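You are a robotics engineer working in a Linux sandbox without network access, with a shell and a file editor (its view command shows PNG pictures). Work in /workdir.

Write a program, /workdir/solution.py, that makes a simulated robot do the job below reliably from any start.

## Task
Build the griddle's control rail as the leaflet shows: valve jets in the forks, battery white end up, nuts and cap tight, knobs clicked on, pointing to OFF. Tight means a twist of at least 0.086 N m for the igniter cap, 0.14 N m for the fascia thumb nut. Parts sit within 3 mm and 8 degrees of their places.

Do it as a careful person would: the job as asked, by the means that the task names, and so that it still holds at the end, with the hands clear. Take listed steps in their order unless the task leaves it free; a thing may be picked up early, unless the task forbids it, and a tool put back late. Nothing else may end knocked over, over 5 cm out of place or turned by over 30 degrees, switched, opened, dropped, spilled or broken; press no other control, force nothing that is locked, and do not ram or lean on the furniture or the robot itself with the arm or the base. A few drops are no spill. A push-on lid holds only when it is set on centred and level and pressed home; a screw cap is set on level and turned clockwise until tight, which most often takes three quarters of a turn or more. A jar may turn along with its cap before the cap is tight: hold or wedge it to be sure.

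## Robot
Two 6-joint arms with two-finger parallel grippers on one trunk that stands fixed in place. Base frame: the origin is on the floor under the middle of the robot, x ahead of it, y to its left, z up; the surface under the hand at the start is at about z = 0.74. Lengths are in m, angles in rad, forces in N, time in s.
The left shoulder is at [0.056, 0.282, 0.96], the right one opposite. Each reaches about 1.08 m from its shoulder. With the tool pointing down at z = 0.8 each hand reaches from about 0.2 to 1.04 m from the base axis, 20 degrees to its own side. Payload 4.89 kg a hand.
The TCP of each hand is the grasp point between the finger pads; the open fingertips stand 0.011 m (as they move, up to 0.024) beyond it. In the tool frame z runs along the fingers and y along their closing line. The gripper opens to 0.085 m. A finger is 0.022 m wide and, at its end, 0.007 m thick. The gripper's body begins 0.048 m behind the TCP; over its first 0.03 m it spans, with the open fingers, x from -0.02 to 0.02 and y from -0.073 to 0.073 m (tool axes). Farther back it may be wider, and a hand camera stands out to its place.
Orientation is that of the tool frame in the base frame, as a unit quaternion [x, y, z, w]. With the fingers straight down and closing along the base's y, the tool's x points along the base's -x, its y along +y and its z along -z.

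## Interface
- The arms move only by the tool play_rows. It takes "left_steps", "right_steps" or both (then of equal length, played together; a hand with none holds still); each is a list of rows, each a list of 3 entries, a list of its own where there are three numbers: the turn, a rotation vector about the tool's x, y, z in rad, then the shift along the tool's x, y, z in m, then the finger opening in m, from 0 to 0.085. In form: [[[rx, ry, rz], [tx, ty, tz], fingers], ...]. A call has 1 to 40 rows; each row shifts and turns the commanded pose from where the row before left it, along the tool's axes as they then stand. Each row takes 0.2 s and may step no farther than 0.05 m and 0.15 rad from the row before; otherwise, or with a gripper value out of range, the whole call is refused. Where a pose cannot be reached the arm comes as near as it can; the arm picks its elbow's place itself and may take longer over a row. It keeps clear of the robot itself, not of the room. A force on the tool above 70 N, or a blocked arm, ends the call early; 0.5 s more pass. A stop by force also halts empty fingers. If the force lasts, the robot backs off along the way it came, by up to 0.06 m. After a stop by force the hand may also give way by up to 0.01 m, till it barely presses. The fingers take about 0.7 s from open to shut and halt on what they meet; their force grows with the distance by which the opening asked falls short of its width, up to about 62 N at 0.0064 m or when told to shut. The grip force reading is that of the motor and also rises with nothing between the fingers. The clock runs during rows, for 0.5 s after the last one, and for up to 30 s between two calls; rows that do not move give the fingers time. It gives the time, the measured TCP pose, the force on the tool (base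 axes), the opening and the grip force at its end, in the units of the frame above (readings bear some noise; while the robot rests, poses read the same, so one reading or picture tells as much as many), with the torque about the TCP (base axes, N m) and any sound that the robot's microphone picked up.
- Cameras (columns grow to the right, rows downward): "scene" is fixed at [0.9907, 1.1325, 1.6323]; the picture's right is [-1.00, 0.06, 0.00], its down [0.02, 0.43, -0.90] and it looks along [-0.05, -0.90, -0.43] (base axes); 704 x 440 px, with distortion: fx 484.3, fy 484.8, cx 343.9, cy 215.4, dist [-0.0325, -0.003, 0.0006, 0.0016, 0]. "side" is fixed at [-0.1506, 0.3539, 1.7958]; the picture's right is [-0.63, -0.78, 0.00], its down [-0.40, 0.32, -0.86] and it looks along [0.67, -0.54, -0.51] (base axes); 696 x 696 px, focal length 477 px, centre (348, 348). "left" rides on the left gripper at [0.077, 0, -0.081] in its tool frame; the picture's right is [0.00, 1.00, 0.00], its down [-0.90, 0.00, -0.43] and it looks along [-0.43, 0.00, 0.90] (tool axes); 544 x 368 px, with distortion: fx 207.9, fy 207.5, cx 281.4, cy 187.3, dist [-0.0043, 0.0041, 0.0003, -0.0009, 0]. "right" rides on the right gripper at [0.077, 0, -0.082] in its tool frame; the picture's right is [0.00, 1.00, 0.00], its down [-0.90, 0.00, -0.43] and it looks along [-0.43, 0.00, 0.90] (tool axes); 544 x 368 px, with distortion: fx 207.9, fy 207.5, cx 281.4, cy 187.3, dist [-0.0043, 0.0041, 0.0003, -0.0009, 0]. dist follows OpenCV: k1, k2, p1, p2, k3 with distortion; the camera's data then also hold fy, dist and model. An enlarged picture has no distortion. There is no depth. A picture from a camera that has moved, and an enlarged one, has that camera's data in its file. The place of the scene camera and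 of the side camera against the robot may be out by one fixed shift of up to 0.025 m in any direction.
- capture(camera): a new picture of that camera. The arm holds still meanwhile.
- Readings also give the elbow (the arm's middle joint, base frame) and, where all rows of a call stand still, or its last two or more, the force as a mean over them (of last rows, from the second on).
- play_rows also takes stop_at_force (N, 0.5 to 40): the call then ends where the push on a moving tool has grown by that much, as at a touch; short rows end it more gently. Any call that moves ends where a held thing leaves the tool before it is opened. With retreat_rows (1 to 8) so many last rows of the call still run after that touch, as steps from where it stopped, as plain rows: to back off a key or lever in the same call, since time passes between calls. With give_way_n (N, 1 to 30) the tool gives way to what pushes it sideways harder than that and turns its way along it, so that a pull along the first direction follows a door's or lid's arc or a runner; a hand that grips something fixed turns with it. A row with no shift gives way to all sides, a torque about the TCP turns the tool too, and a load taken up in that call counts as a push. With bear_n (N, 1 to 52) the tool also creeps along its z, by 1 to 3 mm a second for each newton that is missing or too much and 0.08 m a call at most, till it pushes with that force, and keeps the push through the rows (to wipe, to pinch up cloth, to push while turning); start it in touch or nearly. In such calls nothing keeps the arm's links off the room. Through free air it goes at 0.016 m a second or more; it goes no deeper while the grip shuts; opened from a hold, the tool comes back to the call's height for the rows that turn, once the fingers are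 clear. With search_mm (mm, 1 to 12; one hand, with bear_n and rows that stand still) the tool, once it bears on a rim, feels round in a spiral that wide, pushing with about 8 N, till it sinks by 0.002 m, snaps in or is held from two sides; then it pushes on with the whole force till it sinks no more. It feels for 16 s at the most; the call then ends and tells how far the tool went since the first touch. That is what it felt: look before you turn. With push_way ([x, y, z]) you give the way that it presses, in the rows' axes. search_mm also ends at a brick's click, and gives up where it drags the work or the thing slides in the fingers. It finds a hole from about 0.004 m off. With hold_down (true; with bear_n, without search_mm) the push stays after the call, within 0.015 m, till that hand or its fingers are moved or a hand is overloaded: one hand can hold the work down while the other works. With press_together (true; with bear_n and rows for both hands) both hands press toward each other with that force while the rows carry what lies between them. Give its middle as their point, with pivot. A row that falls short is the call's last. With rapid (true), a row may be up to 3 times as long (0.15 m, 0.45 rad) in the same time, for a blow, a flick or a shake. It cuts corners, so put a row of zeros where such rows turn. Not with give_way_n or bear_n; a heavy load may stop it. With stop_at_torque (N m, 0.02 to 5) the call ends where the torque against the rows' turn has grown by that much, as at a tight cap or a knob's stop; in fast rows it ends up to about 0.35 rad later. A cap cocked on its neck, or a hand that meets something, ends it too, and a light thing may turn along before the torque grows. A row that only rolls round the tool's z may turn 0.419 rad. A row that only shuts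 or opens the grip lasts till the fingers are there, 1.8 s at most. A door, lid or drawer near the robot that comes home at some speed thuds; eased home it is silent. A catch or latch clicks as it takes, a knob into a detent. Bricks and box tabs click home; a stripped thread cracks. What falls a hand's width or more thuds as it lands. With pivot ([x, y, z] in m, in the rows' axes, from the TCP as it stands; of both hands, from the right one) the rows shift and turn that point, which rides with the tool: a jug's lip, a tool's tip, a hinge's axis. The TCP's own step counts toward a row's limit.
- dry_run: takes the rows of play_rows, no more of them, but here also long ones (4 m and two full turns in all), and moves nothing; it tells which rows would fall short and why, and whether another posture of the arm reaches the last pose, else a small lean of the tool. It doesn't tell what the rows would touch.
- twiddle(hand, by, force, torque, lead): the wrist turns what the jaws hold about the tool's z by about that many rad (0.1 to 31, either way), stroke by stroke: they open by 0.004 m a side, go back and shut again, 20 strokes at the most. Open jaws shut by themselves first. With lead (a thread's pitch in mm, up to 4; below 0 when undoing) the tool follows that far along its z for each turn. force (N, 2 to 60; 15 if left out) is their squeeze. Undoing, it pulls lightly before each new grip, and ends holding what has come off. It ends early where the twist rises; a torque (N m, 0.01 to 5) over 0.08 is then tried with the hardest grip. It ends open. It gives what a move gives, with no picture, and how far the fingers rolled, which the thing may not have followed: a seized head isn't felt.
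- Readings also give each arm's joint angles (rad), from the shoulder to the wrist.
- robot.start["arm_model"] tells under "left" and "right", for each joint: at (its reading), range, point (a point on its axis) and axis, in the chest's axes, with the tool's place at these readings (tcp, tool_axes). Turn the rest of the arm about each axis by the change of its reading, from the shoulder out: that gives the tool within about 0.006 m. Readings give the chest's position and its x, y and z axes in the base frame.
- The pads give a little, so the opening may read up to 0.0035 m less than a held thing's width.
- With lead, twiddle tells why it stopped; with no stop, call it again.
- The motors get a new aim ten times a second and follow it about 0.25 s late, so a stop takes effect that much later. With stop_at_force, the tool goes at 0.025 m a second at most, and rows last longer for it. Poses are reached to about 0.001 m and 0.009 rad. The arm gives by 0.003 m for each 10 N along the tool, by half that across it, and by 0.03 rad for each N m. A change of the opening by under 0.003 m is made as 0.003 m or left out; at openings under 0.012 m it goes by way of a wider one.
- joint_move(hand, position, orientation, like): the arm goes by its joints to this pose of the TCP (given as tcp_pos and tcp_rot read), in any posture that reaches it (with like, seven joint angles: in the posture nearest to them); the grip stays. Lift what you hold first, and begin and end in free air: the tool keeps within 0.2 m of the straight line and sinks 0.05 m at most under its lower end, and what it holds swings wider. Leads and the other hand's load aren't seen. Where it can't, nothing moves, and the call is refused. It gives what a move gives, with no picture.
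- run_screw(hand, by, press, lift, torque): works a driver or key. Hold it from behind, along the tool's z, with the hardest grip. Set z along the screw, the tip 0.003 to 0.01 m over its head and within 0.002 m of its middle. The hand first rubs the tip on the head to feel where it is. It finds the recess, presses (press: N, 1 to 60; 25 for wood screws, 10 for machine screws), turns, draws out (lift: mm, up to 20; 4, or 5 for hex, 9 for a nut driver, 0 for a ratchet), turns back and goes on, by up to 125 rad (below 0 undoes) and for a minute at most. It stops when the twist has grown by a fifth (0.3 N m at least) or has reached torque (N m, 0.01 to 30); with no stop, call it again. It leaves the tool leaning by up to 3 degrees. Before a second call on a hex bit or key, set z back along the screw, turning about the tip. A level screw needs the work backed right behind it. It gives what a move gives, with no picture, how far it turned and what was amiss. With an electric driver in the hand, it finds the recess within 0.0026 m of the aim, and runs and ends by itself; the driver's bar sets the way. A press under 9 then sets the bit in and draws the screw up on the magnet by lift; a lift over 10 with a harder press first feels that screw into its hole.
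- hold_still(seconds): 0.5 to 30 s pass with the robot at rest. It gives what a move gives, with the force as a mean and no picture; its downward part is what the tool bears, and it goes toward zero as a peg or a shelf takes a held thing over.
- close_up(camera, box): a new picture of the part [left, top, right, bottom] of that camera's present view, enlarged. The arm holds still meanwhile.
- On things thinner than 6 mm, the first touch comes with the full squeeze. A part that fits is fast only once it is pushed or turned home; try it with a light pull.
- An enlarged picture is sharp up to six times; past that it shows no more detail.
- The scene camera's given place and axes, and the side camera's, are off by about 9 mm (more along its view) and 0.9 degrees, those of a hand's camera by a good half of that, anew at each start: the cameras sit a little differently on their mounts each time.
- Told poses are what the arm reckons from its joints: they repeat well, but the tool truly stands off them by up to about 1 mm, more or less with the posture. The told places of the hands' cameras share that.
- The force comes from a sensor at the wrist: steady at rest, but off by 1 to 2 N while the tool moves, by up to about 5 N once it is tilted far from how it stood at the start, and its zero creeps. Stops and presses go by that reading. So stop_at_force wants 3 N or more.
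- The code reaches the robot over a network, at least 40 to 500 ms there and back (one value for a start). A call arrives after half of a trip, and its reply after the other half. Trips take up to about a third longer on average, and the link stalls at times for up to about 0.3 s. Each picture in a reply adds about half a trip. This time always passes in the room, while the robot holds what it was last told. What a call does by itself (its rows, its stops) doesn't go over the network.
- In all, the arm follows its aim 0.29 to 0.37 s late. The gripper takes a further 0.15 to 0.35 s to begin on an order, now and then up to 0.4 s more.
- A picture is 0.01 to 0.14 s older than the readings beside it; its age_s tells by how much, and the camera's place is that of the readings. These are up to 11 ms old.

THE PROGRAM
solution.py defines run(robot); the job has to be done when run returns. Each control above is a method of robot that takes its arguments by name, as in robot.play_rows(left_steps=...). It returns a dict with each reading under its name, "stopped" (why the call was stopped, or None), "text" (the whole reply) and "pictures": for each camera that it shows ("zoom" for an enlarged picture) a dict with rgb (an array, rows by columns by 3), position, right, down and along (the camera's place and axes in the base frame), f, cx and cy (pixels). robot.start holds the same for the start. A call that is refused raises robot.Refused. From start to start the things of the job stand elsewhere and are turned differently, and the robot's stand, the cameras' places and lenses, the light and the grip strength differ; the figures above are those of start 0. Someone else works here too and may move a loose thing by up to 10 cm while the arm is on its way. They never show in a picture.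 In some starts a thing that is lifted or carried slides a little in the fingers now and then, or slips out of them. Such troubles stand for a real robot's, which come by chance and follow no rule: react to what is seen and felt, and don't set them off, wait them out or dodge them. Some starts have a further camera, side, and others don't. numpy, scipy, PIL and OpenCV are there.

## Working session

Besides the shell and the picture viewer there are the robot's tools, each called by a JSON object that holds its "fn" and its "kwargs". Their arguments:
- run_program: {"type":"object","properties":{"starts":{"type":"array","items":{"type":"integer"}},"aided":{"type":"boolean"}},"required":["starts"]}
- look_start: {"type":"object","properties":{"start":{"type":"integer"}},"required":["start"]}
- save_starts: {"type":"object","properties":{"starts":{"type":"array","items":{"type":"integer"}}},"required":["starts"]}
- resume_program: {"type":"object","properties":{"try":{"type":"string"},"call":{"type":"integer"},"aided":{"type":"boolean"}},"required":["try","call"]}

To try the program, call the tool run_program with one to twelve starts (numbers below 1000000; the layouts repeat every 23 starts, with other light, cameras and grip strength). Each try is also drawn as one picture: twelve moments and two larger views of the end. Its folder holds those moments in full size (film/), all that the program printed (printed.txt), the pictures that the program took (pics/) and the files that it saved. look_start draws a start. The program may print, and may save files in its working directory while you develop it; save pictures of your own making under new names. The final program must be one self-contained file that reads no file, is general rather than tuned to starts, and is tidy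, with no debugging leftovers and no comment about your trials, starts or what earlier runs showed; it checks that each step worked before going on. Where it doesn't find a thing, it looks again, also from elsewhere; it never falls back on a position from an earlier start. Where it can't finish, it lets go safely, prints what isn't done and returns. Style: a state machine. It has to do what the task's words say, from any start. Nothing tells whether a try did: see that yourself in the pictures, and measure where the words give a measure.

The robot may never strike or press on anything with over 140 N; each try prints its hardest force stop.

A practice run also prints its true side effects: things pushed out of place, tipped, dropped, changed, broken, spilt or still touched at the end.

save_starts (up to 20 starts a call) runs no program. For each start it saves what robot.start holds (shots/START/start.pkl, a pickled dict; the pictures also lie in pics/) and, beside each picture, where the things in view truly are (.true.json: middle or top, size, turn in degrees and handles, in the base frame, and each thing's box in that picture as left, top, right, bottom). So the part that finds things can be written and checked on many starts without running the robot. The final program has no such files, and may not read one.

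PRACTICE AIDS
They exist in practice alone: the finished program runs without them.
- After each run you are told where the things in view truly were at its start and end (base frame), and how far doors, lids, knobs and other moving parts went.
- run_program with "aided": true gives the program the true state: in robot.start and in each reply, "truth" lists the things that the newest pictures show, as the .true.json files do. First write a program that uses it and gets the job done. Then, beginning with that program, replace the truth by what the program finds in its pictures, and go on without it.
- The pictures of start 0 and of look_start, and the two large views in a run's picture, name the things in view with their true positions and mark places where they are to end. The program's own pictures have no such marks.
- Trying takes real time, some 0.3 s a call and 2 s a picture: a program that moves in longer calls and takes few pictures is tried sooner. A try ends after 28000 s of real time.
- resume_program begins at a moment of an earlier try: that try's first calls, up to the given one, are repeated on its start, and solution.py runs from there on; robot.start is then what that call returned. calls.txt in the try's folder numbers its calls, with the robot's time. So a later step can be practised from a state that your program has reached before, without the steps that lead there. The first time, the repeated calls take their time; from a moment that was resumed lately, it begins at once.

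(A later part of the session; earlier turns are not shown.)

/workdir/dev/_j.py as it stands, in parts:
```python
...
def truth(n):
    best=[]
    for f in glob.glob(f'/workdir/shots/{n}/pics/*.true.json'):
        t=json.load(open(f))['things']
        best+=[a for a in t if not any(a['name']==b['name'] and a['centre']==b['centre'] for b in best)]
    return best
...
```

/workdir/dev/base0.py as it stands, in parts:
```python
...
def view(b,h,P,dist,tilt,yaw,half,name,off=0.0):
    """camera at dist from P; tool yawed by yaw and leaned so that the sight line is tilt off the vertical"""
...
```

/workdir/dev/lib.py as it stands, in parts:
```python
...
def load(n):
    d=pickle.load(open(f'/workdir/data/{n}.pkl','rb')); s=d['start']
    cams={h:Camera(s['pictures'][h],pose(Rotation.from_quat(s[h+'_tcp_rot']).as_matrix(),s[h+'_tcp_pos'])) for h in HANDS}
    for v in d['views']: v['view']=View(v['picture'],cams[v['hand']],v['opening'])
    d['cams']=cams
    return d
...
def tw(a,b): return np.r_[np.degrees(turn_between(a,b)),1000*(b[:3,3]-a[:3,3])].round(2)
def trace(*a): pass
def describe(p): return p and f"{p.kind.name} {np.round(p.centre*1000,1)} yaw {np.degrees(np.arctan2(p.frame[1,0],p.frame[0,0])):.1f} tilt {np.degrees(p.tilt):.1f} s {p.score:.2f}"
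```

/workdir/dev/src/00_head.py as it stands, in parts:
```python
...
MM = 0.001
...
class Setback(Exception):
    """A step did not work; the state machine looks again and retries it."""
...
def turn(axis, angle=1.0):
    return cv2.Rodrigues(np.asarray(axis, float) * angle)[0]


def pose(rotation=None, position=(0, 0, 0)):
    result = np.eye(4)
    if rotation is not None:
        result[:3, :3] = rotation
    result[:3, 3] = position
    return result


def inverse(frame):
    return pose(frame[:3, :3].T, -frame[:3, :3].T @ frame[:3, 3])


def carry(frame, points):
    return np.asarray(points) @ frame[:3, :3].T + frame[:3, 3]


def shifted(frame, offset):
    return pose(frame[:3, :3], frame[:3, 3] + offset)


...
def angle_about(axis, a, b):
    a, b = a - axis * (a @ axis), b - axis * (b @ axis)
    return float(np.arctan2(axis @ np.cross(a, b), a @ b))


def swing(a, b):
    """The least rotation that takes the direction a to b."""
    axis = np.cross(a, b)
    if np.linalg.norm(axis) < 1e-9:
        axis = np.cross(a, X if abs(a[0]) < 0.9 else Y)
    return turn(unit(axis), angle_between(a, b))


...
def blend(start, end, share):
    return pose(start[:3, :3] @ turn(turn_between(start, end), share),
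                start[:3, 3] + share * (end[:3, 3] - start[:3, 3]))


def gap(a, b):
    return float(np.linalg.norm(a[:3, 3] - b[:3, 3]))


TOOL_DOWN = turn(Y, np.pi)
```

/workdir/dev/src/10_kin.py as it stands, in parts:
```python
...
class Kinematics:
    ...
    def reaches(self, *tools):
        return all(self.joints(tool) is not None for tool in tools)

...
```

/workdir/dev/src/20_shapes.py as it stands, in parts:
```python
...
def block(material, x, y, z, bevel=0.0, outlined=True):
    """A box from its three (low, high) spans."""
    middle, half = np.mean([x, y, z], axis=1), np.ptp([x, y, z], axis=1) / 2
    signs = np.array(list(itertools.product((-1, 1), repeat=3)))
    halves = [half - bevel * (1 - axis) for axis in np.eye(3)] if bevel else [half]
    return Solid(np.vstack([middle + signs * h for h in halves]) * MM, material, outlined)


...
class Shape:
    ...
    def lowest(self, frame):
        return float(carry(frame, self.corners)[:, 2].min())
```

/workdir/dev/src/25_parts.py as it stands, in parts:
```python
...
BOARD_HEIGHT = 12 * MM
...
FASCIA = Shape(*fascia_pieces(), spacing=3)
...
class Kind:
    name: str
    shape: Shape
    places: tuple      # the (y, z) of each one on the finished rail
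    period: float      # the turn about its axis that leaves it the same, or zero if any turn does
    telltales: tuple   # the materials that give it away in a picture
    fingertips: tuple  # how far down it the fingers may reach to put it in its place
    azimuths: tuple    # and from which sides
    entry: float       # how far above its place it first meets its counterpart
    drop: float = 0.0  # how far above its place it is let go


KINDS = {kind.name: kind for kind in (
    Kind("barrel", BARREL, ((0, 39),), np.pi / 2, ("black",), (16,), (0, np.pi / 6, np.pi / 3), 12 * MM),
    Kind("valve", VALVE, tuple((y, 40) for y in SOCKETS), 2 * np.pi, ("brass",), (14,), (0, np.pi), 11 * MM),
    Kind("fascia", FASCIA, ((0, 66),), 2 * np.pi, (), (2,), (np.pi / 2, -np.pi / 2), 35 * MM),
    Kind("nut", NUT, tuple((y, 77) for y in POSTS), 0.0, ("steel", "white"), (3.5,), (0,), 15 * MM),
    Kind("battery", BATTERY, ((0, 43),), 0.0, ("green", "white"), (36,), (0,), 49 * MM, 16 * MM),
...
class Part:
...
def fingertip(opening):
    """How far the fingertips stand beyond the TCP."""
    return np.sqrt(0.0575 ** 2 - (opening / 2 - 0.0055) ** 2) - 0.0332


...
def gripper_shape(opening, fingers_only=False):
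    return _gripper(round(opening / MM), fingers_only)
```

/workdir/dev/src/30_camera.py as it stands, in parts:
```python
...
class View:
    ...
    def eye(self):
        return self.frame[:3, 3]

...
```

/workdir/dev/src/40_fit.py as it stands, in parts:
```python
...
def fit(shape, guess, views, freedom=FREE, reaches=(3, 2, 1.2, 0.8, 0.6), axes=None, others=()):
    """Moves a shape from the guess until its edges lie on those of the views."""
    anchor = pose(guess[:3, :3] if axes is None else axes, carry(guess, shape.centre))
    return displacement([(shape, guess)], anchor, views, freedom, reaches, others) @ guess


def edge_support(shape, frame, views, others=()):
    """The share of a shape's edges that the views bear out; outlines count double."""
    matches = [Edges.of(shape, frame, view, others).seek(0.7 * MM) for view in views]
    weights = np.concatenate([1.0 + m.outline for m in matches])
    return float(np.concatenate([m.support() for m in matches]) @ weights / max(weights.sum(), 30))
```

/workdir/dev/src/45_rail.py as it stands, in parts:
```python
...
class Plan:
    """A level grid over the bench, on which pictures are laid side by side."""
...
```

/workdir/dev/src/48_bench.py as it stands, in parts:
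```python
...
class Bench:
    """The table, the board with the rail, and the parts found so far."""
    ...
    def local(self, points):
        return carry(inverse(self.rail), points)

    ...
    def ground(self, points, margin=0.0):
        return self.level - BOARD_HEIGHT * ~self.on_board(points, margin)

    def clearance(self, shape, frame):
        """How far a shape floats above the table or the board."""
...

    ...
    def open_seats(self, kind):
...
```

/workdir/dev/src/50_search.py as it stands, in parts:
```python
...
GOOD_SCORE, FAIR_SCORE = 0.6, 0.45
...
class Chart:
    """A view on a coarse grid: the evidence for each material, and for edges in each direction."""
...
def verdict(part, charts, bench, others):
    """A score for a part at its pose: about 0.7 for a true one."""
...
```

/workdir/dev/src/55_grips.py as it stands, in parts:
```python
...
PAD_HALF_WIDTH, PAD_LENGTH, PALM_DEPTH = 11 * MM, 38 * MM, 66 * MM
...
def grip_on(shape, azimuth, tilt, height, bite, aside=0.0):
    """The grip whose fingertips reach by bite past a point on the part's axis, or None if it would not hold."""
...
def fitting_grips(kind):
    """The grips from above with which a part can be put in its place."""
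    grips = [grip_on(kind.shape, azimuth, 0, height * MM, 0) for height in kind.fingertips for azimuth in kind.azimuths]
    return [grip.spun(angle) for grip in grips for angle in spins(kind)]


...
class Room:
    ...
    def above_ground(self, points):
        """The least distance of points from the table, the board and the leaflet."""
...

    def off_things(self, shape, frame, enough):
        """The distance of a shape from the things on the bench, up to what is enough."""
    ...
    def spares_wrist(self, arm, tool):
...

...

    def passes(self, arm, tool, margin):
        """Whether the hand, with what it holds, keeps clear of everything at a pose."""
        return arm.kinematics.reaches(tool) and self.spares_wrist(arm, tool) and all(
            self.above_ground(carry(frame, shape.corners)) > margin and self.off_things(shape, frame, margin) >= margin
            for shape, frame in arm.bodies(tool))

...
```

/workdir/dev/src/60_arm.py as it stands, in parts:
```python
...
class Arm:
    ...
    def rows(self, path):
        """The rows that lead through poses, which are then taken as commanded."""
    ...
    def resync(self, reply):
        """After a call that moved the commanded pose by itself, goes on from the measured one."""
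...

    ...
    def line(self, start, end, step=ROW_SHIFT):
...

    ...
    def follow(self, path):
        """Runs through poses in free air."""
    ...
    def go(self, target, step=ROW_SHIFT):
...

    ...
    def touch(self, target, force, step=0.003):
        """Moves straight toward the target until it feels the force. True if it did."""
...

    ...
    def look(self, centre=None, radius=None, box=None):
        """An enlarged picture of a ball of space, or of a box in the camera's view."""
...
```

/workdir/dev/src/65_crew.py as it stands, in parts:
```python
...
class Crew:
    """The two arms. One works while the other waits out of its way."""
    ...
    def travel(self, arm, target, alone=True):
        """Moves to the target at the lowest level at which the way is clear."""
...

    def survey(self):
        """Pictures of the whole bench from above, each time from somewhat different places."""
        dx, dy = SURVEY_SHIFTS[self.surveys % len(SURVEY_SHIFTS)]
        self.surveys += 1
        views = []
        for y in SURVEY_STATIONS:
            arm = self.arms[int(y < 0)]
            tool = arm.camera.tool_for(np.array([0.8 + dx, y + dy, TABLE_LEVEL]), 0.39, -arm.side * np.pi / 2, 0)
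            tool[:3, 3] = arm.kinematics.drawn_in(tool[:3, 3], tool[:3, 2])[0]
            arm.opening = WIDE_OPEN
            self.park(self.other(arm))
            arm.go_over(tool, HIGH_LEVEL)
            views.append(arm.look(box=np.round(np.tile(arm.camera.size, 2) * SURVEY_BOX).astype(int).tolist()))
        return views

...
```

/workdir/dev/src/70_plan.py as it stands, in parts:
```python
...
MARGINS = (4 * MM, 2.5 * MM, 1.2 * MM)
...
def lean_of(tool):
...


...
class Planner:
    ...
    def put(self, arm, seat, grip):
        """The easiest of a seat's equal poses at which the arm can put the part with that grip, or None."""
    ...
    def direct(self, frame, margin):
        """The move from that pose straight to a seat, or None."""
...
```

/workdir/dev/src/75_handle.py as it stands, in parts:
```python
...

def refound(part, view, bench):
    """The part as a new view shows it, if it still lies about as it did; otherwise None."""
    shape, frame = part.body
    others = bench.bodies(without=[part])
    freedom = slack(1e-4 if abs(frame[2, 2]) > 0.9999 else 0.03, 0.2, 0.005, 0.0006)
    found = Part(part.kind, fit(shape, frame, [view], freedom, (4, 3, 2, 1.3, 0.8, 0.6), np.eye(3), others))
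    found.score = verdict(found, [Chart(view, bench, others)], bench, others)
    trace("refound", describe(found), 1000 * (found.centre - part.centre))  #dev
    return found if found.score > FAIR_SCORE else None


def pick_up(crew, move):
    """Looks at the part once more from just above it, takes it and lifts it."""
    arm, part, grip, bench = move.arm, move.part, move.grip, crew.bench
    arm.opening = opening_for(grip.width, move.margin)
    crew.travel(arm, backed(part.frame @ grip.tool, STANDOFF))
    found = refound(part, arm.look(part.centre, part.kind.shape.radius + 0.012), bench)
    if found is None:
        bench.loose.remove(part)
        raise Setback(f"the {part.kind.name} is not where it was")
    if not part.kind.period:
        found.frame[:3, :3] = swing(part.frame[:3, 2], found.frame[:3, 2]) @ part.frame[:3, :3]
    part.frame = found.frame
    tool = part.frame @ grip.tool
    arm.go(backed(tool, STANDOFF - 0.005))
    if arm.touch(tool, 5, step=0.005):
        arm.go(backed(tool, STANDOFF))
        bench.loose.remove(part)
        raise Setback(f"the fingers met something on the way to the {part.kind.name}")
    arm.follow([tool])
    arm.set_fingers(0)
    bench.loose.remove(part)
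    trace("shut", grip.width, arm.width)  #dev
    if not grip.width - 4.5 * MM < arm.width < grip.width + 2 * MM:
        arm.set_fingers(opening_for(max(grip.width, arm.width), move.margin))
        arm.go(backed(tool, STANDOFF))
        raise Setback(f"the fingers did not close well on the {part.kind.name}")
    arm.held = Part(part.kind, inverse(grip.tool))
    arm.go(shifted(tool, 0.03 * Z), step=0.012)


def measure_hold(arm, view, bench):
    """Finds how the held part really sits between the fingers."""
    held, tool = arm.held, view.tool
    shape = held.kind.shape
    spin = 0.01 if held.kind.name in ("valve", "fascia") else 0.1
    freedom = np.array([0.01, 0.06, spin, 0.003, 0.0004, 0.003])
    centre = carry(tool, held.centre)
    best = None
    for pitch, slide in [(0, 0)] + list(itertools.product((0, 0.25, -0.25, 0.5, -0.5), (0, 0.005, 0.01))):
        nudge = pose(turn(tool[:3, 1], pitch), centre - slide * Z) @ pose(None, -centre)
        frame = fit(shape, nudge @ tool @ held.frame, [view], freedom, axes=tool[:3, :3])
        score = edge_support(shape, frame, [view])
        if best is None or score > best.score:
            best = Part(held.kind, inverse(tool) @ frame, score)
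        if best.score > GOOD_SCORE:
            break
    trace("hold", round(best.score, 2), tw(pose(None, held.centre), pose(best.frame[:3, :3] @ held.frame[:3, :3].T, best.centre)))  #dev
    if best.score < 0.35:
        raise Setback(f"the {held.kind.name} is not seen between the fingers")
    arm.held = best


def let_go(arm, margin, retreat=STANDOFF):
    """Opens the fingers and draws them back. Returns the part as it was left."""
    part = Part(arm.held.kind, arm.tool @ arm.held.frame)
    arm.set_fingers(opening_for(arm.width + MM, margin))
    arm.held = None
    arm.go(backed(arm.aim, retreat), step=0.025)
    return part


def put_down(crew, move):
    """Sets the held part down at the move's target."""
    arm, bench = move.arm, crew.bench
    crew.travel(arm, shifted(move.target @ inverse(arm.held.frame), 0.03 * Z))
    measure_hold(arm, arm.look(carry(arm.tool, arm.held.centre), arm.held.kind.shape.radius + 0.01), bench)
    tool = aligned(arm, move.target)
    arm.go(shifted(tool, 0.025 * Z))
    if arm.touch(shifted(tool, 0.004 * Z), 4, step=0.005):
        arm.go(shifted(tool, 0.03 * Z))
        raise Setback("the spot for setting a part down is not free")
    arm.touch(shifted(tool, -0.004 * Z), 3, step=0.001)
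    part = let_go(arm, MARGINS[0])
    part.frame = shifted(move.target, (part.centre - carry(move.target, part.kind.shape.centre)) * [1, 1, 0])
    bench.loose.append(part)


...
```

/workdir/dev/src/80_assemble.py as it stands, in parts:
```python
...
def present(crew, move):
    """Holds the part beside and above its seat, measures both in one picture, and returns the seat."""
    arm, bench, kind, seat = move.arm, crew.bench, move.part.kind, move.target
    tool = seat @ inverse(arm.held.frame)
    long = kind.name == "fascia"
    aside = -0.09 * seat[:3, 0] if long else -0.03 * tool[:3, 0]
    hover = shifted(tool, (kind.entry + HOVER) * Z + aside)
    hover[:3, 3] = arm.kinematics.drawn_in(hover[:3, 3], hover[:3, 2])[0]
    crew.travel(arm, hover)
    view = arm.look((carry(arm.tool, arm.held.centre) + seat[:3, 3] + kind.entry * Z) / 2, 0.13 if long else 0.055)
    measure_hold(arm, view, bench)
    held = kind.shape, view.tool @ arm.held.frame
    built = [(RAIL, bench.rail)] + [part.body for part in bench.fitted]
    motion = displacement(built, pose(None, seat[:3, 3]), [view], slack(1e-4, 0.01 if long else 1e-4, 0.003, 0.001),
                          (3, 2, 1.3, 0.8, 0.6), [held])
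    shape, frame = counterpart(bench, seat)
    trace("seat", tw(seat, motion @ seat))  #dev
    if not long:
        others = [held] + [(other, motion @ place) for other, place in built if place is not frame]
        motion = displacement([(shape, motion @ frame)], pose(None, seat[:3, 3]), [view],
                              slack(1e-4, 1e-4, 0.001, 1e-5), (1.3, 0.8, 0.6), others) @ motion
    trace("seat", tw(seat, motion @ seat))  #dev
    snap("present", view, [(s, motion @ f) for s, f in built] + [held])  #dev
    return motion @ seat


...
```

```bash
cd /workdir/runs/011_start0; grep -v '^\[[0-9]*\]    [.*]' log.txt | cut -c1-520; tail -12 log.txt | cut -c1-200; ls pics | tail -4
```

```text
[1]    > hold_still r {'seconds': 0.5} [ 623.5 -257.1  867.5] F [ 0.6 -0.1  0.1] M [0.01 0.08 0.  ] w 0.0851 
[113] MOVE barrel [698.  147.8 779.9] yaw 59.7 tilt 0.0 s 0.00 left True [ 0.794  -0.0659  0.7915]
[116] refound barrel [697.9 147.6 780. ] yaw 59.8 tilt 0.0 s 0.85 [-0.1167 -0.2202  0.0341]
[118]    > 12 l {'stop_at_force': 5} [697.5 146.9 792.6] F [ 0.2 -0.5  0.4] M [0.07 0.05 0.05] w 0.0375 
[120] shut 0.0268 0.0269
[123] hold 0.83 [-0.11 -0.27 -0.09 -0.28 -0.02 -0.21]
[123] seat [-0.    0.   -0.   -0.14  0.37  0.75]
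[123] seat [-0.    0.   -0.   -0.13  0.37  0.75]
[127]    > 9 l {'stop_at_force': 4} [795.2 -64.7 844.6] F [-0.8  0.3  0.8] M [-0.02  0.04  0.04] w 0.0269 stopped in row 3 (left hand): the force on the tool changed by as much as was asked; the commanded pose now lies on the row's line, as far along as the tool got
[127] touch (12.83, array([1.53, 0.75]))
[128]    > 3 l {'bear_n': 15, 'push_way': [-0.00631, -0.00037, 0.99998], 'search_mm': 4} [793.7 -64.1 832.6] F [0.  1.  1.9] M [-0.07  0.08  0.03] w 0.0269 the left tool went since the first touch: [-0.0008, 0.0008, -0.0113] | stopped in row 3 (left hand): it sank and bears again, or is held from two sides; the commanded pose is now the measured one
[128] search (0.83, array([0.18, 1.3 ]))
[129]    > 5 l {'bear_n': 25, 'push_way': [-0.00246, -0.0014, 1.0]} [793.8 -64.2 832.5] F [-5.6  2.7 25.2] M [0.07 0.12 0.01] w 0.0269 
[129] bear (0.74, array([0.44, 1.16]))
[130]    > 5 l {'bear_n': 2, 'push_way': [0.0014, -0.00246, 1.0]} [794.1 -64.3 832.6] F [-0.1 -0.3  1. ] M [ 0.   -0.03  0.05] w 0.0269 
[130] bear (0.83, array([0.56, 1.03]))
[133] after [ 0.09  0.03 -0.11  0.21  0.71  1.23] 0.8466
[133] MOVE valve [838.  267.5 783.4] yaw -175.3 tilt 0.0 s 0.00 left True [0.794  0.0141 0.7925]
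[135] refound valve [838.4 267.4 783.4] yaw -175.0 tilt 0.0 s 0.80 [ 0.3717 -0.0961 -0.0382]
[137]    > 13 l {'stop_at_force': 5} [852.8 269.4 791. ] F [ 0.1 -0.2  0.4] M [0.02 0.03 0.05] w 0.0304 
[139] shut 0.0218 0.0221
[142] hold 0.81 [-0.07  0.04  0.09 -1.54  0.07  1.07]
[142] seat [-0.    0.   -0.    0.13  0.43  0.85]
[142] seat [-0.    0.   -0.    0.17  0.39  0.85]
[146]    > 9 l {'stop_at_force': 4} [796.1  14.5 831.7] F [-0.1 -0.2  0.6] M [0.04 0.02 0.03] w 0.0221 stopped in row 9 (left hand): the force on the tool changed by as much as was asked; the commanded pose now lies on the row's line, as far along as the tool got
[146] touch (-0.75, array([0.49, 0.11]))
[147]    > 5 l {'bear_n': 25, 'push_way': [-0.00201, 0.006, 0.99998]} [796.2  14.5 831.6] F [-1.5  1.3 23.7] M [0.16 0.39 0.02] w 0.0221 
[147] bear (-0.85, array([ 0.51, -0.04]))
[148]    > 5 l {'bear_n': 2, 'push_way': [-0.0, 0.002, 1.0]} [796.1  14.6 831.7] F [ 2.9 -0.6  1.8] M [0.02 0.   0.05] w 0.0221 
[148] bear (-0.76, array([0.57, 0.06]))
[151] after [ 0.02 -0.03  0.06 -0.18  0.2   0.63] 0.8452
[151] MOVE valve [657.3 285.6 783.4] yaw 173.7 tilt 0.0 s 0.00 left True [0.794  0.0791 0.7925]
[153] refound valve [657.5 285.2 783.4] yaw 173.5 tilt 0.0 s 0.83 [ 0.1599 -0.3788  0.0256]
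[155]    > 12 l {'stop_at_force': 5} [673.3 283.2 791.2] F [ 0.5 -0.1  0.8] M [0.01 0.11 0.04] w 0.032 
[157] shut 0.0218 0.0221
[160] hold 0.66 [-0.05 -1.97  0.06 -0.07  0.02 -0.45]
[160] seat [-0.   -0.   -0.    0.32  0.32  0.66]
[160] seat [-0.   -0.   -0.    0.42  0.37  0.66]
[164]    > 9 l {'stop_at_force': 4} [796.   79.5 838. ] F [ 3.  -1.  -1.1] M [ 0.06 -0.14  0.06] w 0.0221 stopped in row 5 (left hand): the force on the tool changed by as much as was asked; the commanded pose now lies on the row's line, as far along as the tool got
[164] touch (7.8, array([1.9 , 0.17]))
[165]    > 3 l {'bear_n': 15, 'push_way': [-0.03998, 0.006, 0.99918], 'search_mm': 4} [796.6  80.  838.2] F [0.6 0.2 0.6] M [0.06 0.02 0.03] w 0.0221 the left tool went since the first touch: [0.001, 0.0007, 0.0002] | stopped in row 3 (left hand): it sank and bears again, or is held from two sides; the commanded pose is now the measured one
[165] search (8.0, array([1.76, 0.08]))
[166]    > 5 l {'bear_n': 25, 'push_way': [-0.02003, -0.00994, 0.99975]} [796.4  79.9 838.1] F [-7.3  2.6 23.8] M [0.16 0.04 0.06] w 0.0221 
[166] bear (7.9, array([ 1.86, -0.02]))
[167]    > 5 l {'bear_n': 2, 'push_way': [-0.02801, -0.00994, 0.99956]} [796.7  79.9 838.1] F [ 0.5 -0.2  0. ] M [ 0.06 -0.01  0.03] w 0.0221 
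[167] bear (7.9, array([ 1.86, -0.02]))
[170] after [-0.08  0.13 -0.68 -0.44  0.18  0.69] 0.8444
[170] MOVE valve [933.1 296.9 783.5] yaw 48.2 tilt 0.0 s 0.00 left False [ 0.704  -0.0533  0.7525]
[172] refound valve [933.5 297.  783.5] yaw 47.9 tilt 0.0 s 0.77 [ 0.3888  0.1196 -0.0274]
[174]    > 12 l {'stop_at_force': 5} [923.6 286.3 790.7] F [ 0.8 -0.2  0.9] M [0.02 0.14 0.04] w 0.0315 
[176] shut 0.0218 0.0221
[179] hold 0.67 [-0.1   0.27  0.01 -1.01  0.01  2.18]
[181]    > 5 l {'stop_at_force': 4} [702.4 -53.4 796.8] F [ 0.5 -0.3 -0.4] M [0.04 0.08 0.05] w 0.0221 
[182]    > 9 l {'stop_at_force': 3} [702.4 -53.5 794.1] F [ 1.  -0.2  0.3] M [0.02 0.13 0.05] w 0.0221 stopped in row 7 (left hand): the force on the tool changed by as much as was asked; the commanded pose now lies on the row's line, as far along as the tool got
[184] MOVE valve [718.4 -53.5 783.1] yaw 0.0 tilt 0.0 s 0.00 right True [ 0.7939 -0.2109  0.7925]
[187] refound valve [716.2 -54.8 783. ] yaw -0.1 tilt 0.0 s 0.68 [-2.2248 -1.2654 -0.0759]
[189]    > 12 r {'stop_at_force': 5} [700.9 -54.7 790.1] F [0.6 0.  0.1] M [0.   0.1  0.01] w 0.0329 
[191] shut 0.0218 0.0221
[194] hold 0.85 [ 0.07  0.1  -0.17 -1.72 -0.43  1.24]
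[194] seat [ 0.   -0.   -0.    0.03 -0.64 -0.65]
[194] seat [ 0.   -0.   -0.    0.03 -0.64 -0.65]
[198]    > 9 r {'stop_at_force': 4} [ 794.4 -210.7  840.1] F [0.2 0.2 0.3] M [-0.08  0.12  0.  ] w 0.0221 stopped in row 4 (right hand): the force on the tool changed by as much as was asked; the commanded pose now lies on the row's line, as far along as the tool got
[198] touch (9.02, array([2.08, 0.12]))
[199]    > 3 r {'bear_n': 15, 'push_way': [-0.00199, 0.004, 0.99999], 'search_mm': 4} [ 794.2 -211.   830.4] F [ 0.6 -0.5  1.8] M [ 0.06  0.16 -0.02] w 0.0221 the right tool went since the first touch: [-0.0001, -0.0003, -0.0092] | stopped in row 3 (right hand): it sank and bears again, or is held from two sides; the commanded pose is now the measured one
[199] search (-0.69, array([ 1.73, -0.02]))
[200]    > 5 r {'bear_n': 25, 'push_way': [-0.006, 1e-05, 0.99998]} [ 794.2 -211.   830.3] F [-7.7 -2.8 25. ] M [ 0.17  0.2  -0.05] w 0.0221 
[200] bear (-0.78, array([ 1.96, -0.02]))
[201]    > 5 r {'bear_n': 2, 'push_way': [-0.0, -0.0, 1.0]} [ 794.2 -211.   830.4] F [ 1.4 -0.5  0.7] M [0.07 0.14 0.  ] w 0.0221 
[201] bear (-0.69, array([ 1.81, -0.02]))
[204] after [ 0.06  0.06 -0.52  0.56  0.45 -0.04] 0.8408
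[204] MOVE valve [750.4 213.4 783.6] yaw 147.5 tilt 0.0 s 0.00 left False [ 0.704  -0.0533  0.7525]
[207] refound valve [750.3 214.2 783.4] yaw 148.1 tilt 0.0 s 0.78 [-0.0724  0.7639 -0.1183]
[209]    > 12 l {'stop_at_force': 5} [763.1 207.  790.2] F [ 0.5 -0.1  1.1] M [0.01 0.09 0.07] w 0.034 
[211] shut 0.0218 0.0221
[214] hold 0.85 [-0.15  1.48  0.02  0.47 -0.07  1.69]
[216]    > 5 l {'stop_at_force': 4} [704.5 -52.7 795.4] F [ 0.7  0.3 -0.8] M [-0.07  0.12  0.06] w 0.0221 
[217]    > 8 l {'stop_at_force': 3} [704.4 -52.3 790.5] F [1.  0.2 0.7] M [-0.06  0.16  0.07] w 0.0221 stopped in row 8 (left hand): the force on the tool changed by as much as was asked; the commanded pose now lies on the row's line, as far along as the tool got
[219] MOVE valve [719.1 -52.4 783.1] yaw 0.0 tilt 0.0 s 0.00 right True [ 0.7939 -0.1459  0.7925]
[222] refound valve [718.6 -53.4 783.1] yaw 0.2 tilt 0.0 s 0.30 [-0.5523 -1.0244 -0.0066]
[214]    * close_up left t=None
[214] hold 0.85 [-0.15  1.48  0.02  0.47 -0.07  1.69]
[215]    . 2 l  [704.2 -52.6 816.7] F [ 0.5  0.3 -0.1] M [-0.05  0.09  0.04] w 0.0221 
[216]    > 5 l {'stop_at_force': 4} [704.5 -52.7 795.4] F [ 0.7  0.3 -0.8] M [-0.07  0.12  0.06] w 0.0221 
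[217]    > 8 l {'stop_at_force': 3} [704.4 -52.3 790.5] F [1.  0.2 0.7] M [-0.06  0.16  0.07] w 0.0221 stopped in row 8 (left hand): the force on the tool changed by as much as was asked; the commande
[218]    . 1 l  [704.4 -52.3 790.5] F [0.9 0.3 0.2] M [-0.05  0.15  0.07] w 0.034 
[219]    . 4 l  [703.  -52.5 856.2] F [-0.7 -0.3 -0.2] M [ 0.02 -0.09  0.04] w 0.034 
[219] MOVE valve [719.1 -52.4 783.1] yaw 0.0 tilt 0.0 s 0.00 right True [ 0.7939 -0.1459  0.7925]
[220]    . 19 l  [ 479.7  599.9 1048.8] F [ 0.4 -0.7  0.2] M [0.09 0.06 0.05] w 0.034 
[221]    . 14 r  [704.7 -51.7 855.3] F [ 1.1 -0.1 -0.4] M [ 0.01  0.14 -0.01] w 0.032 
[222]    * close_up right t=None
[222] refound valve [718.6 -53.4 783.1] yaw 0.2 tilt 0.0 s 0.30 [-0.5523 -1.0244 -0.0066]
253_zoom.json
253_zoom.png
262_zoom.json
262_zoom.png
```

```bash
cd /workdir/runs/011_start0; ls *.jpg; ls pics/*.png | tr '\n' ' '; python3 - <<'E'
import cv2,glob,numpy as np
p=sorted(glob.glob('pics/*_zoom.png'))
ims=[cv2.imread(f) for f in ['present_160.jpg','present_142.jpg']+p[-3:]+[p[-8]]]
H=max(i.shape[0] for i in ims);W=max(i.shape[1] for i in ims)
o=np.zeros((2*H,3*W,3),np.uint8)
for k,i in enumerate(ims): o[k//3*H:k//3*H+i.shape[0],k%3*W:k%3*W+i.shape[1]]=i
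cv2.imwrite('/tmp/m.png',o)
E
```

```text
present_123.jpg
present_142.jpg
present_160.jpg
present_194.jpg
pics/140_zoom.png pics/144_zoom.png pics/152_zoom.png pics/164_zoom.png pics/166_zoom.png pics/174_zoom.png pics/183_zoom.png pics/186_zoom.png pics/194_zoom.png pics/205_zoom.png pics/207_zoom.png pics/215_zoom.png pics/224_zoom.png pics/231_zoom.png pics/242_zoom.png pics/246_zoom.png pics/253_zoom.png pics/262_zoom.png 
```

View /tmp/m.png

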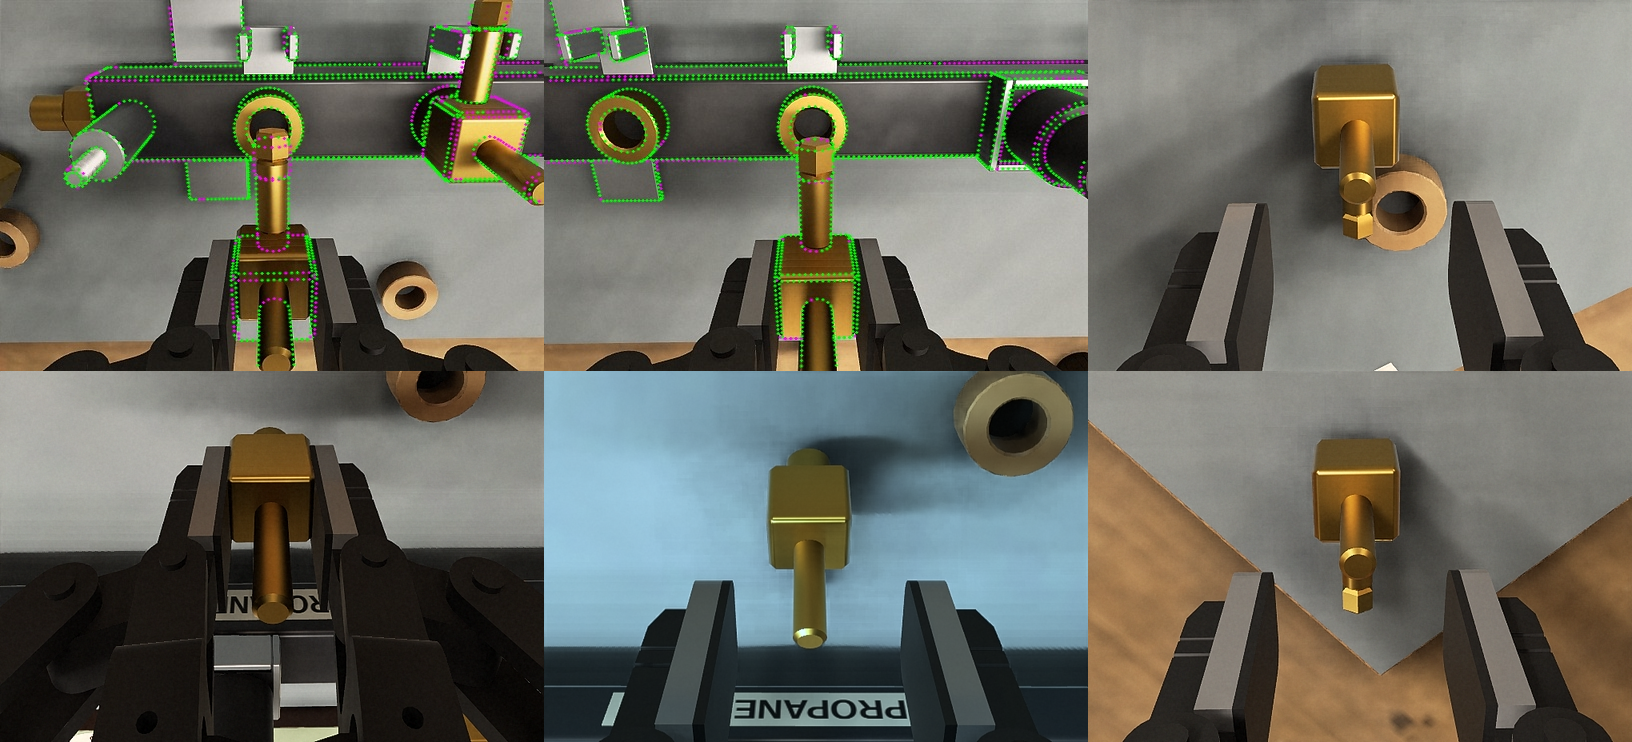

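```bash
cd /workdir/dev
python3 - <<'E'
def sub(path,a,b):
    s=open(path).read(); assert s.count(a)==1,(path,a[:60],s.count(a)); open(path,'w').write(s.replace(a,b))
# kinds: leans for the fascia
sub('src/25_parts.py','''    drop: float = 0.0  # how far above its place it is let go
''','''    drop: float = 0.0  # how far above its place it is let go
    leans: tuple = (0,)  # how far the tool may lean against its axis
''')
sub('src/25_parts.py','''(2,), (np.pi / 2, -np.pi / 2), 35 * MM),''','''(1.6,), (np.pi / 2, -np.pi / 2), 35 * MM,
         leans=(0, 0.2, -0.2)),''')
sub('src/55_grips.py','''    grips = [grip_on(kind.shape, azimuth, 0, height * MM, 0) for height in kind.fingertips for azimuth in kind.azimuths]
''','''    grips = [grip_on(kind.shape, azimuth, lean, height * MM + PAD_HALF_WIDTH * abs(np.sin(lean)), 0)
             for height, azimuth, lean in itertools.product(kind.fingertips, kind.azimuths, kind.leans)]
''')
sub('src/55_grips.py','''    def passes(self, arm, tool, margin):''','''    def takes_shut(self, arm, tool, margin):
        """Whether the gripper, shut and empty, keeps clear of the things and off the ground at a pose."""
        shut = gripper_shape(0)
        return (arm.kinematics.reaches(tool) and self.above_ground(carry(tool, shut.corners)) > 0.5 * MM
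                and self.above_ground(carry(tool, shut.corners[shut.corners[:, 2] < 0])) > margin
                and self.off_things(shut, tool, margin) >= margin and self.spares_wrist(arm, tool))

    def passes(self, arm, tool, margin):''')
sub('src/65_crew.py','''    def survey(self):''','''    def play_both(self, paths, **options):
        """Runs both hands through their poses together."""
        left, right = (arm.rows(path) for arm, path in zip(self.arms, paths))
        reply = self.arms[0].robot.play_rows(**left, **right, **options)
        for arm in self.arms:
            arm.resync(reply)
        if reply["stopped"]:
            raise Setback("the hands were stopped: " + reply["stopped"])

    def survey(self):''')

s=open('src/75_handle.py').read()
i=s.index('def measure_hold'); j=s.index('def let_go')
s=s[:i]+'''def measure_hold(arm, view):
    """Finds how the held part really sits between the fingers, in which it may have slid and turned."""
    held, tool = arm.held, view.tool
    shape, centre = held.kind.shape, carry(tool, held.centre)
    spin = 0.01 if held.kind.name in ("valve", "fascia") else 0.1

    def trial(pitch, slide, give):
        guess = pose(turn(tool[:3, 1], pitch), centre - slide * Z) @ pose(None, -centre) @ tool @ held.frame
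        freedom = np.array([0.01, 0.06 * give, spin, 0.003 * give, 0.0004, 0.003])
        frame = fit(shape, guess, [view], freedom, axes=tool[:3, :3])
        return Part(held.kind, inverse(tool) @ frame, edge_support(shape, frame, [view]))

    slides, pitches = np.arange(0, 0.0125, 0.003), np.array([0, 1, -1, 2, -2]) * 0.006 / shape.radius
    straight = max((trial(0, slide, 0.1) for slide in slides), key=lambda part: part.score)
    askew = max((trial(pitch, slide, 1) for pitch in pitches for slide in slides), key=lambda part: part.score)
    best = straight if straight.score > askew.score - 0.025 else askew
    for p in (straight, askew): trace("hold", round(p.score, 2), p is best, tw(pose(None, held.centre), pose(p.frame[:3, :3] @ held.frame[:3, :3].T, p.centre)))  #dev
    if best.score < 0.35:
        raise Setback(f"the {held.kind.name} is not seen between the fingers")
    arm.held = best


'''+s[j:]
s=s.replace('arm.held.kind.shape.radius + 0.01), bench)','arm.held.kind.shape.radius + 0.015))')
s=s.replace('''def refound(part, view, bench):
    """The part as a new view shows it, if it still lies about as it did; otherwise None."""''','''def refind(part, views, bench):
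    """Corrects a loose part's pose by new views. Where they do not show it about as it lay, it is forgotten."""''')
s=s.replace('''    found = Part(part.kind, fit(shape, frame, [view], freedom, (4, 3, 2, 1.3, 0.8, 0.6), np.eye(3), others))
    found.score = verdict(found, [Chart(view, bench, others)], bench, others)
    trace("refound", describe(found), 1000 * (found.centre - part.centre))  #dev
    return found if found.score > FAIR_SCORE else None
''','''    reaches = (9, 6) * (shape is FASCIA) + (4, 3, 2, 1.3, 0.8, 0.6)
    found = Part(part.kind, fit(shape, frame, views, freedom, reaches, np.eye(3), others))
    found.score = verdict(found, [Chart(view, bench, others) for view in views], bench, others)
    trace("refound", describe(found), 1000 * (found.centre - part.centre))  #dev
    snap("refound", views[0], [found.body])  #dev
    if found.score < FAIR_SCORE:
        bench.loose.remove(part)
        raise Setback(f"the {part.kind.name} is not where it was")
    if not part.kind.period:
        found.frame[:3, :3] = swing(frame[:3, 2], found.frame[:3, 2]) @ frame[:3, :3]
    part.frame = found.frame
''')
s=s.replace('''    found = refound(part, arm.look(part.centre, part.kind.shape.radius + 0.012), bench)
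    if found is None:
        bench.loose.remove(part)
        raise Setback(f"the {part.kind.name} is not where it was")
    if not part.kind.period:
        found.frame[:3, :3] = swing(part.frame[:3, 2], found.frame[:3, 2]) @ part.frame[:3, :3]
    part.frame = found.frame
''','''    refind(part, [arm.look(part.centre, part.kind.shape.radius + 0.012)], bench)
''')
open('src/75_handle.py','w').write(s)
sub('src/80_assemble.py','measure_hold(arm, view, bench)','measure_hold(arm, view)')
sub('src/80_assemble.py','''    view = arm.look((carry(arm.tool, arm.held.centre) + seat[:3, 3] + kind.entry * Z) / 2, 0.13 if long else 0.055)
''','''    view = arm.look(0.65 * carry(arm.tool, arm.held.centre) + 0.35 * seat[:3, 3], 0.2 if long else 0.06)
''')
E
cat > src/77_haul.py <<'E'

# --------------------------------------------------------------------------
# Where one hand cannot reach the fascia's middle, both hands bring it nearer: their shut fingers
# lean forward and press on its ends
# --------------------------------------------------------------------------

HAUL_LIFT, HAUL_GAP, HAUL_PRESS = 18 * MM, 6 * MM, 14
FASCIA_END, FASCIA_UNDERSIDE = 215 * MM, 9.3 * MM
SHUT_FINGERS = block("black", (-11, 11), (-7.4, 7.4), (-6, fingertip(0) / MM)).corners


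@dataclass
class Haul:
    """Each hand's pose in the fascia's frame, and the fascia's poses on the way and at the end."""
    part: Part
    holds: list
    way: list
    target: np.ndarray


def end_holds(arm, frame, bench):
    """The poses, in the fascia's frame, at which a hand's shut fingertips meet the end on its side."""
    facing = np.sign(frame[1, 1])
    end = facing * arm.side
    holds = []
    for forward, outward, azimuth in sorted(itertools.product(np.arange(0, 1, 0.12), (0.08, 0.33), np.arange(4)),
                                            key=lambda angles: angles[0] + angles[1] + 0.1 * (angles[2] % 2)):
        hold = pose(turn(X, -end * outward) @ turn(Y, -facing * forward) @ turn(Z, azimuth * np.pi / 2) @ TOOL_DOWN,
                    (0, end * FASCIA_END, 0.02))
        for _ in range(3):
            corners = carry(frame @ hold, SHUT_FINGERS)
            hold = shifted(hold, (1.2 * MM - np.min(corners[:, 2] - bench.ground(corners, 3 * MM))) * Z)
            corners = carry(hold, SHUT_FINGERS) - FASCIA_UNDERSIDE * Z
            cut = np.array([a + (b - a) * a[2] / (a[2] - b[2]) for a in corners for b in corners if a[2] < 0 < b[2]])
            if not len(cut):
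                break
            inner = cut[end * cut[:, 1] < np.min(end * cut[:, 1]) + 0.3 * MM]
            middle = (inner[:, 0].min() + inner[:, 0].max()) / 2
            hold = shifted(hold, (0.04 * frame[2, 0] - middle, end * FASCIA_END - inner[0, 1], 0))
        else:
            holds.append(hold)
    return holds


def beside(tool, frame, distance):
    """A hand's pose moved outward, along the fascia."""
    return shifted(tool, distance * frame[:3, 1] * np.sign((tool - frame)[:3, 3] @ frame[:3, 1]))


def haul_way(start, target):
    """Up, across and down. The fascia keeps whatever lean it has until it is let go."""
    yaw = angle_about(Z, start[:3, 1], target[:3, 1])
    end = pose(turn(Z, yaw) @ start[:3, :3], target[:3, 3])
    end = shifted(end, (target[2, 3] - FASCIA.lowest(end)) * Z)
    level = max(FASCIA.lowest(start), target[2, 3] - BOARD_HEIGHT) + HAUL_LIFT
    return [start] + [shifted(frame, (level - FASCIA.lowest(frame)) * Z) for frame in (start, end)] + [end]


def plan_haul(planner):
    """The shortest haul to where one hand can take the fascia; failing that, one that brings it nearer."""
    crew, room, start = planner.crew, planner.room, planner.part.frame
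    bench = crew.bench
    holds = [[hold for hold in end_holds(arm, start, bench) if all(room.takes_shut(arm, tool, MARGINS[1]) for tool in (
        start @ hold, beside(start @ hold, start, HAUL_GAP), shifted(beside(start @ hold, start, HAUL_GAP), 0.05 * Z)))]
             for arm in crew.arms]
    if start[2, 2] < 0.9 or not all(holds):
        return None
    placers = [arm for arm in crew.arms if any(planner.put(arm, 0, grip) is not None
                                               for grip in fitting_grips(planner.kind))]

    def remoteness(frame):
        return min((np.linalg.norm((frame[:3, 3] - arm.kinematics.base)[:2]) for arm in placers), default=0)

    rotation = bench.rail[:3, :3] @ turn(Z, np.pi * (start[1, 1] < 0))
    targets = [pose(rotation, place)
               for place in Plan(bench.rail, (0.087, 0.145), (-0.3, 0.3), 0.01).points[:, ::2].reshape(-1, 3)]
    ready = (target for target in sorted(targets, key=lambda target: gap(target, start))
             if all(planner.direct(shifted(target, offset), MARGINS[0]) for offset in (0.004 * X, -0.004 * X)))
    nearer = sorted((target for target in targets if remoteness(target) < remoteness(start) - 0.015), key=remoteness)
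    for target in itertools.chain(ready, nearer):
        way = haul_way(start, target)
        frames = [way[-1]] + [blend(way[1], way[2], share) for share in np.linspace(1, 0.1, 6)]
        if all(room.off_things(FASCIA, frame, 6 * MM) >= 6 * MM for frame in [target] + frames):
            chosen = [next((hold for hold in choice if all(room.takes_shut(arm, tool, MARGINS[0]) for tool in (
                beside(way[-1] @ hold, way[-1], HAUL_GAP), *(frame @ hold for frame in frames)))), None)
                      for arm, choice in zip(crew.arms, holds)]
            if all(hold is not None for hold in chosen):
                return Haul(planner.part, chosen, way, target)
    return None


def carry_out(crew, haul):
    """Sets both hands at the fascia's ends, carries it between them and draws them off."""
    part, bench, views = haul.part, crew.bench, []
    for arm, hold in zip(crew.arms, haul.holds):
        arm.opening = 0.0
        crew.travel(arm, shifted(beside(part.frame @ hold, part.frame, HAUL_GAP), 0.05 * Z), alone=not views)
        views.append(arm.look(carry(part.frame, hold[:3, 3] * [0, 0.85, 0]), 0.09))
    refind(part, views, bench)
    way = haul_way(part.frame, haul.target)
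    for arm, hold in zip(crew.arms, haul.holds):
        tool = beside(part.frame @ hold, part.frame, HAUL_GAP)
        arm.go(shifted(tool, 0.04 * Z))
        if arm.touch(shifted(tool, 0.002 * Z), 6, step=0.005):
            raise Setback("the fingers met something beside the fascia")
        arm.follow([tool])
    crew.play_both([arm.line(arm.aim, part.frame @ hold, 1) * 2 for arm, hold in zip(crew.arms, haul.holds)])
    frames = [way[0]] * 5
    for start, end, step in zip(way, way[1:], (0.006, 0.016, 0.005)):
        frames += crew.arms[0].line(start, end, max(step, gap(start, end) / 20))
    bench.loose.remove(part)
    crew.play_both([[frame @ inverse(way[0]) @ arm.aim for frame in frames] for arm in crew.arms],
                   bear_n=HAUL_PRESS, press_together=True)
    crew.play_both([[beside(arm.aim, way[-1], share * 0.012) for share in (0.3, 0.6, 1, 1)] for arm in crew.arms])
    crew.play_both([[shifted(arm.aim, share * 0.06 * Z) for share in (0.3, 0.6, 1)] for arm in crew.arms])
    part.frame = haul.target
    bench.loose.append(part)
E
cat > _m.py <<'E'
exec(open('lib.py').read())
exec(open('_j.py').read().split("if __name__")[0].split("\n",1)[1])
def snap(*a): pass
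NAMES={'gas valve':'valve','igniter barrel':'barrel','control fascia':'fascia','fascia thumb nut':'nut','igniter battery':'battery','igniter cap':'cap','burner knob':'knob'}
RAILS={9:(0.845,-0.115),11:(0.795,-0.015),13:(0.845,-0.015),15:(0.845,-0.065),20:(0.845,-0.015)}
class FakeRobot: pass
def synth(n):
    T=truth(n); r=FakeRobot(); r.start=pickle.load(open(f'/workdir/shots/{n}/start.pkl','rb')); crew=Crew(r)
    b=[t for t in T if 'board' in t['name']]; rr=[t for t in T if t['name']=='gas rail']
    xy=(rr[0]['centre'][0],rr[0]['centre'][1]-0.013) if rr else (b[0]['centre'][0]-0.015,b[0]['centre'][1]) if b else RAILS[n]
    bench=crew.bench=Bench.__new__(Bench); bench.rail=pose(None,(*xy,0.752)); bench.table_span=[(-216,208),(-660,532)]; bench.loose=[]; bench.fitted=[]
    for t in T:
        if t['name'] in NAMES:
            k=KINDS[NAMES[t['name']]]; R=turn(Z,np.radians(t['yaw']+90))
            if k.name=='fascia': R=turn(Y,np.radians(t['tilt']))@R
            elif t['tilt']>60: R=R@turn(X if k.name=='valve' else Y,np.radians(t['tilt']))
            f=pose(R,np.array(t['centre'])-R@k.shape.centre)
            if k.name!='fascia': f=shifted(f,-bench.clearance(k.shape,f)*Z)
            bench.loose.append(Part(k,f))
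    return crew
if __name__=='__main__':
  for n in map(int,sys.argv[1:]):
    crew=synth(n); bench=crew.bench
    for k in('barrel','valve'):
        bench.loose=[p for p in bench.loose if p.kind.name!=k]; bench.fitted+=[Part(KINDS[k],s) for s in bench.open_seats(KINDS[k])]
    f=[p for p in bench.loose if p.kind.name=='fascia'][0]; out=f'{n} {np.round(bench.local(f.frame[:3,3])[:2]*1000)}'
    for step in range(5):
        t=time.time(); pl=Planner(crew,f); m=next(filter(None,(pl.direct(f.frame,g) for g in MARGINS)),None)
        if m: out+=f' | direct {m.arm.hand} lean {np.degrees(lean_of(f.frame@m.grip.tool)):.0f}'; break
        h=plan_haul(pl)
        if not h: out+=f' | NONE {time.time()-t:.1f}s'; break
        out+=f' | haul {np.round(bench.local(h.target[:3,3])[:2]*1000)} leans {[round(np.degrees(lean_of(f.frame@x))) for x in h.holds]} cam {[np.round((f.frame@x)[:2,0],1).tolist() for x in h.holds]} {time.time()-t:.1f}s'; f.frame=h.target
    print(out,flush=True)
E
(python3 _m.py 0 1 2 3 4 5 6 7 8 9 10 11 > /tmp/a.txt 2>&1 & python3 _m.py 12 13 14 15 16 17 18 19 20 21 22 > /tmp/b.txt 2>&1; wait); cat /tmp/a.txt /tmp/b.txt
```

```text
0 [130.   0.] | direct right lean 11
1 [130.   0.] | haul [107. 200.] leans [8, 14] cam [[-1.0, -0.0], [-0.0, -1.0]] 1.3s | direct left lean 11
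Traceback (most recent call last):
  File "/workdir/dev/_m.py", line 23, in <module>
    crew=synth(n); bench=crew.bench
  File "/workdir/dev/_m.py", line 10, in synth
    xy=(rr[0]['centre'][0],rr[0]['centre'][1]-0.013) if rr else (b[0]['centre'][0]-0.015,b[0]['centre'][1]) if b else RAILS[n]
                                                                                                                      ~~~~~^^^
KeyError: 2
12 [130.   0.] | haul [117.   0.] leans [5, 5] cam [[-1.0, -0.0], [-1.0, 0.0]] 1.1s | direct left lean 11
13 [147.  46.] | haul [ 87. 200.] leans [8, 14] cam [[-1.0, -0.1], [-0.1, 1.0]] 0.6s | direct left lean 0
14 [134. -22.] | haul [107. -20.] leans [5, 5] cam [[-1.0, 0.1], [-1.0, 0.1]] 0.5s | direct left lean 11
15 [130.   0.] | haul [ 97. 200.] leans [8, 8] cam [[-1.0, -0.0], [-0.0, -1.0]] 0.7s | direct left lean 11
16 [ 128. -122.] | direct right lean 11
17 [130.  -0.] | direct right lean 11
18 [130.  -0.] | haul [ 97. -20.] leans [14, 8] cam [[1.0, 0.0], [-1.0, 0.0]] 0.4s | direct right lean 11
19 [165. -79.] | haul [117. -80.] leans [36, 10] cam [[0.8, 0.1], [-1.0, 0.0]] 0.3s | direct right lean 11
20 [127.  26.] | NONE 2.6s
21 [130.  -0.] | haul [ 97. -20.] leans [14, 8] cam [[1.0, 0.0], [-1.0, 0.0]] 0.4s | direct right lean 11
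22 [130.   0.] | haul [107. 200.] leans [8, 14] cam [[-1.0, -0.0], [-0.0, -1.0]] 0.6s | direct left lean 11
```

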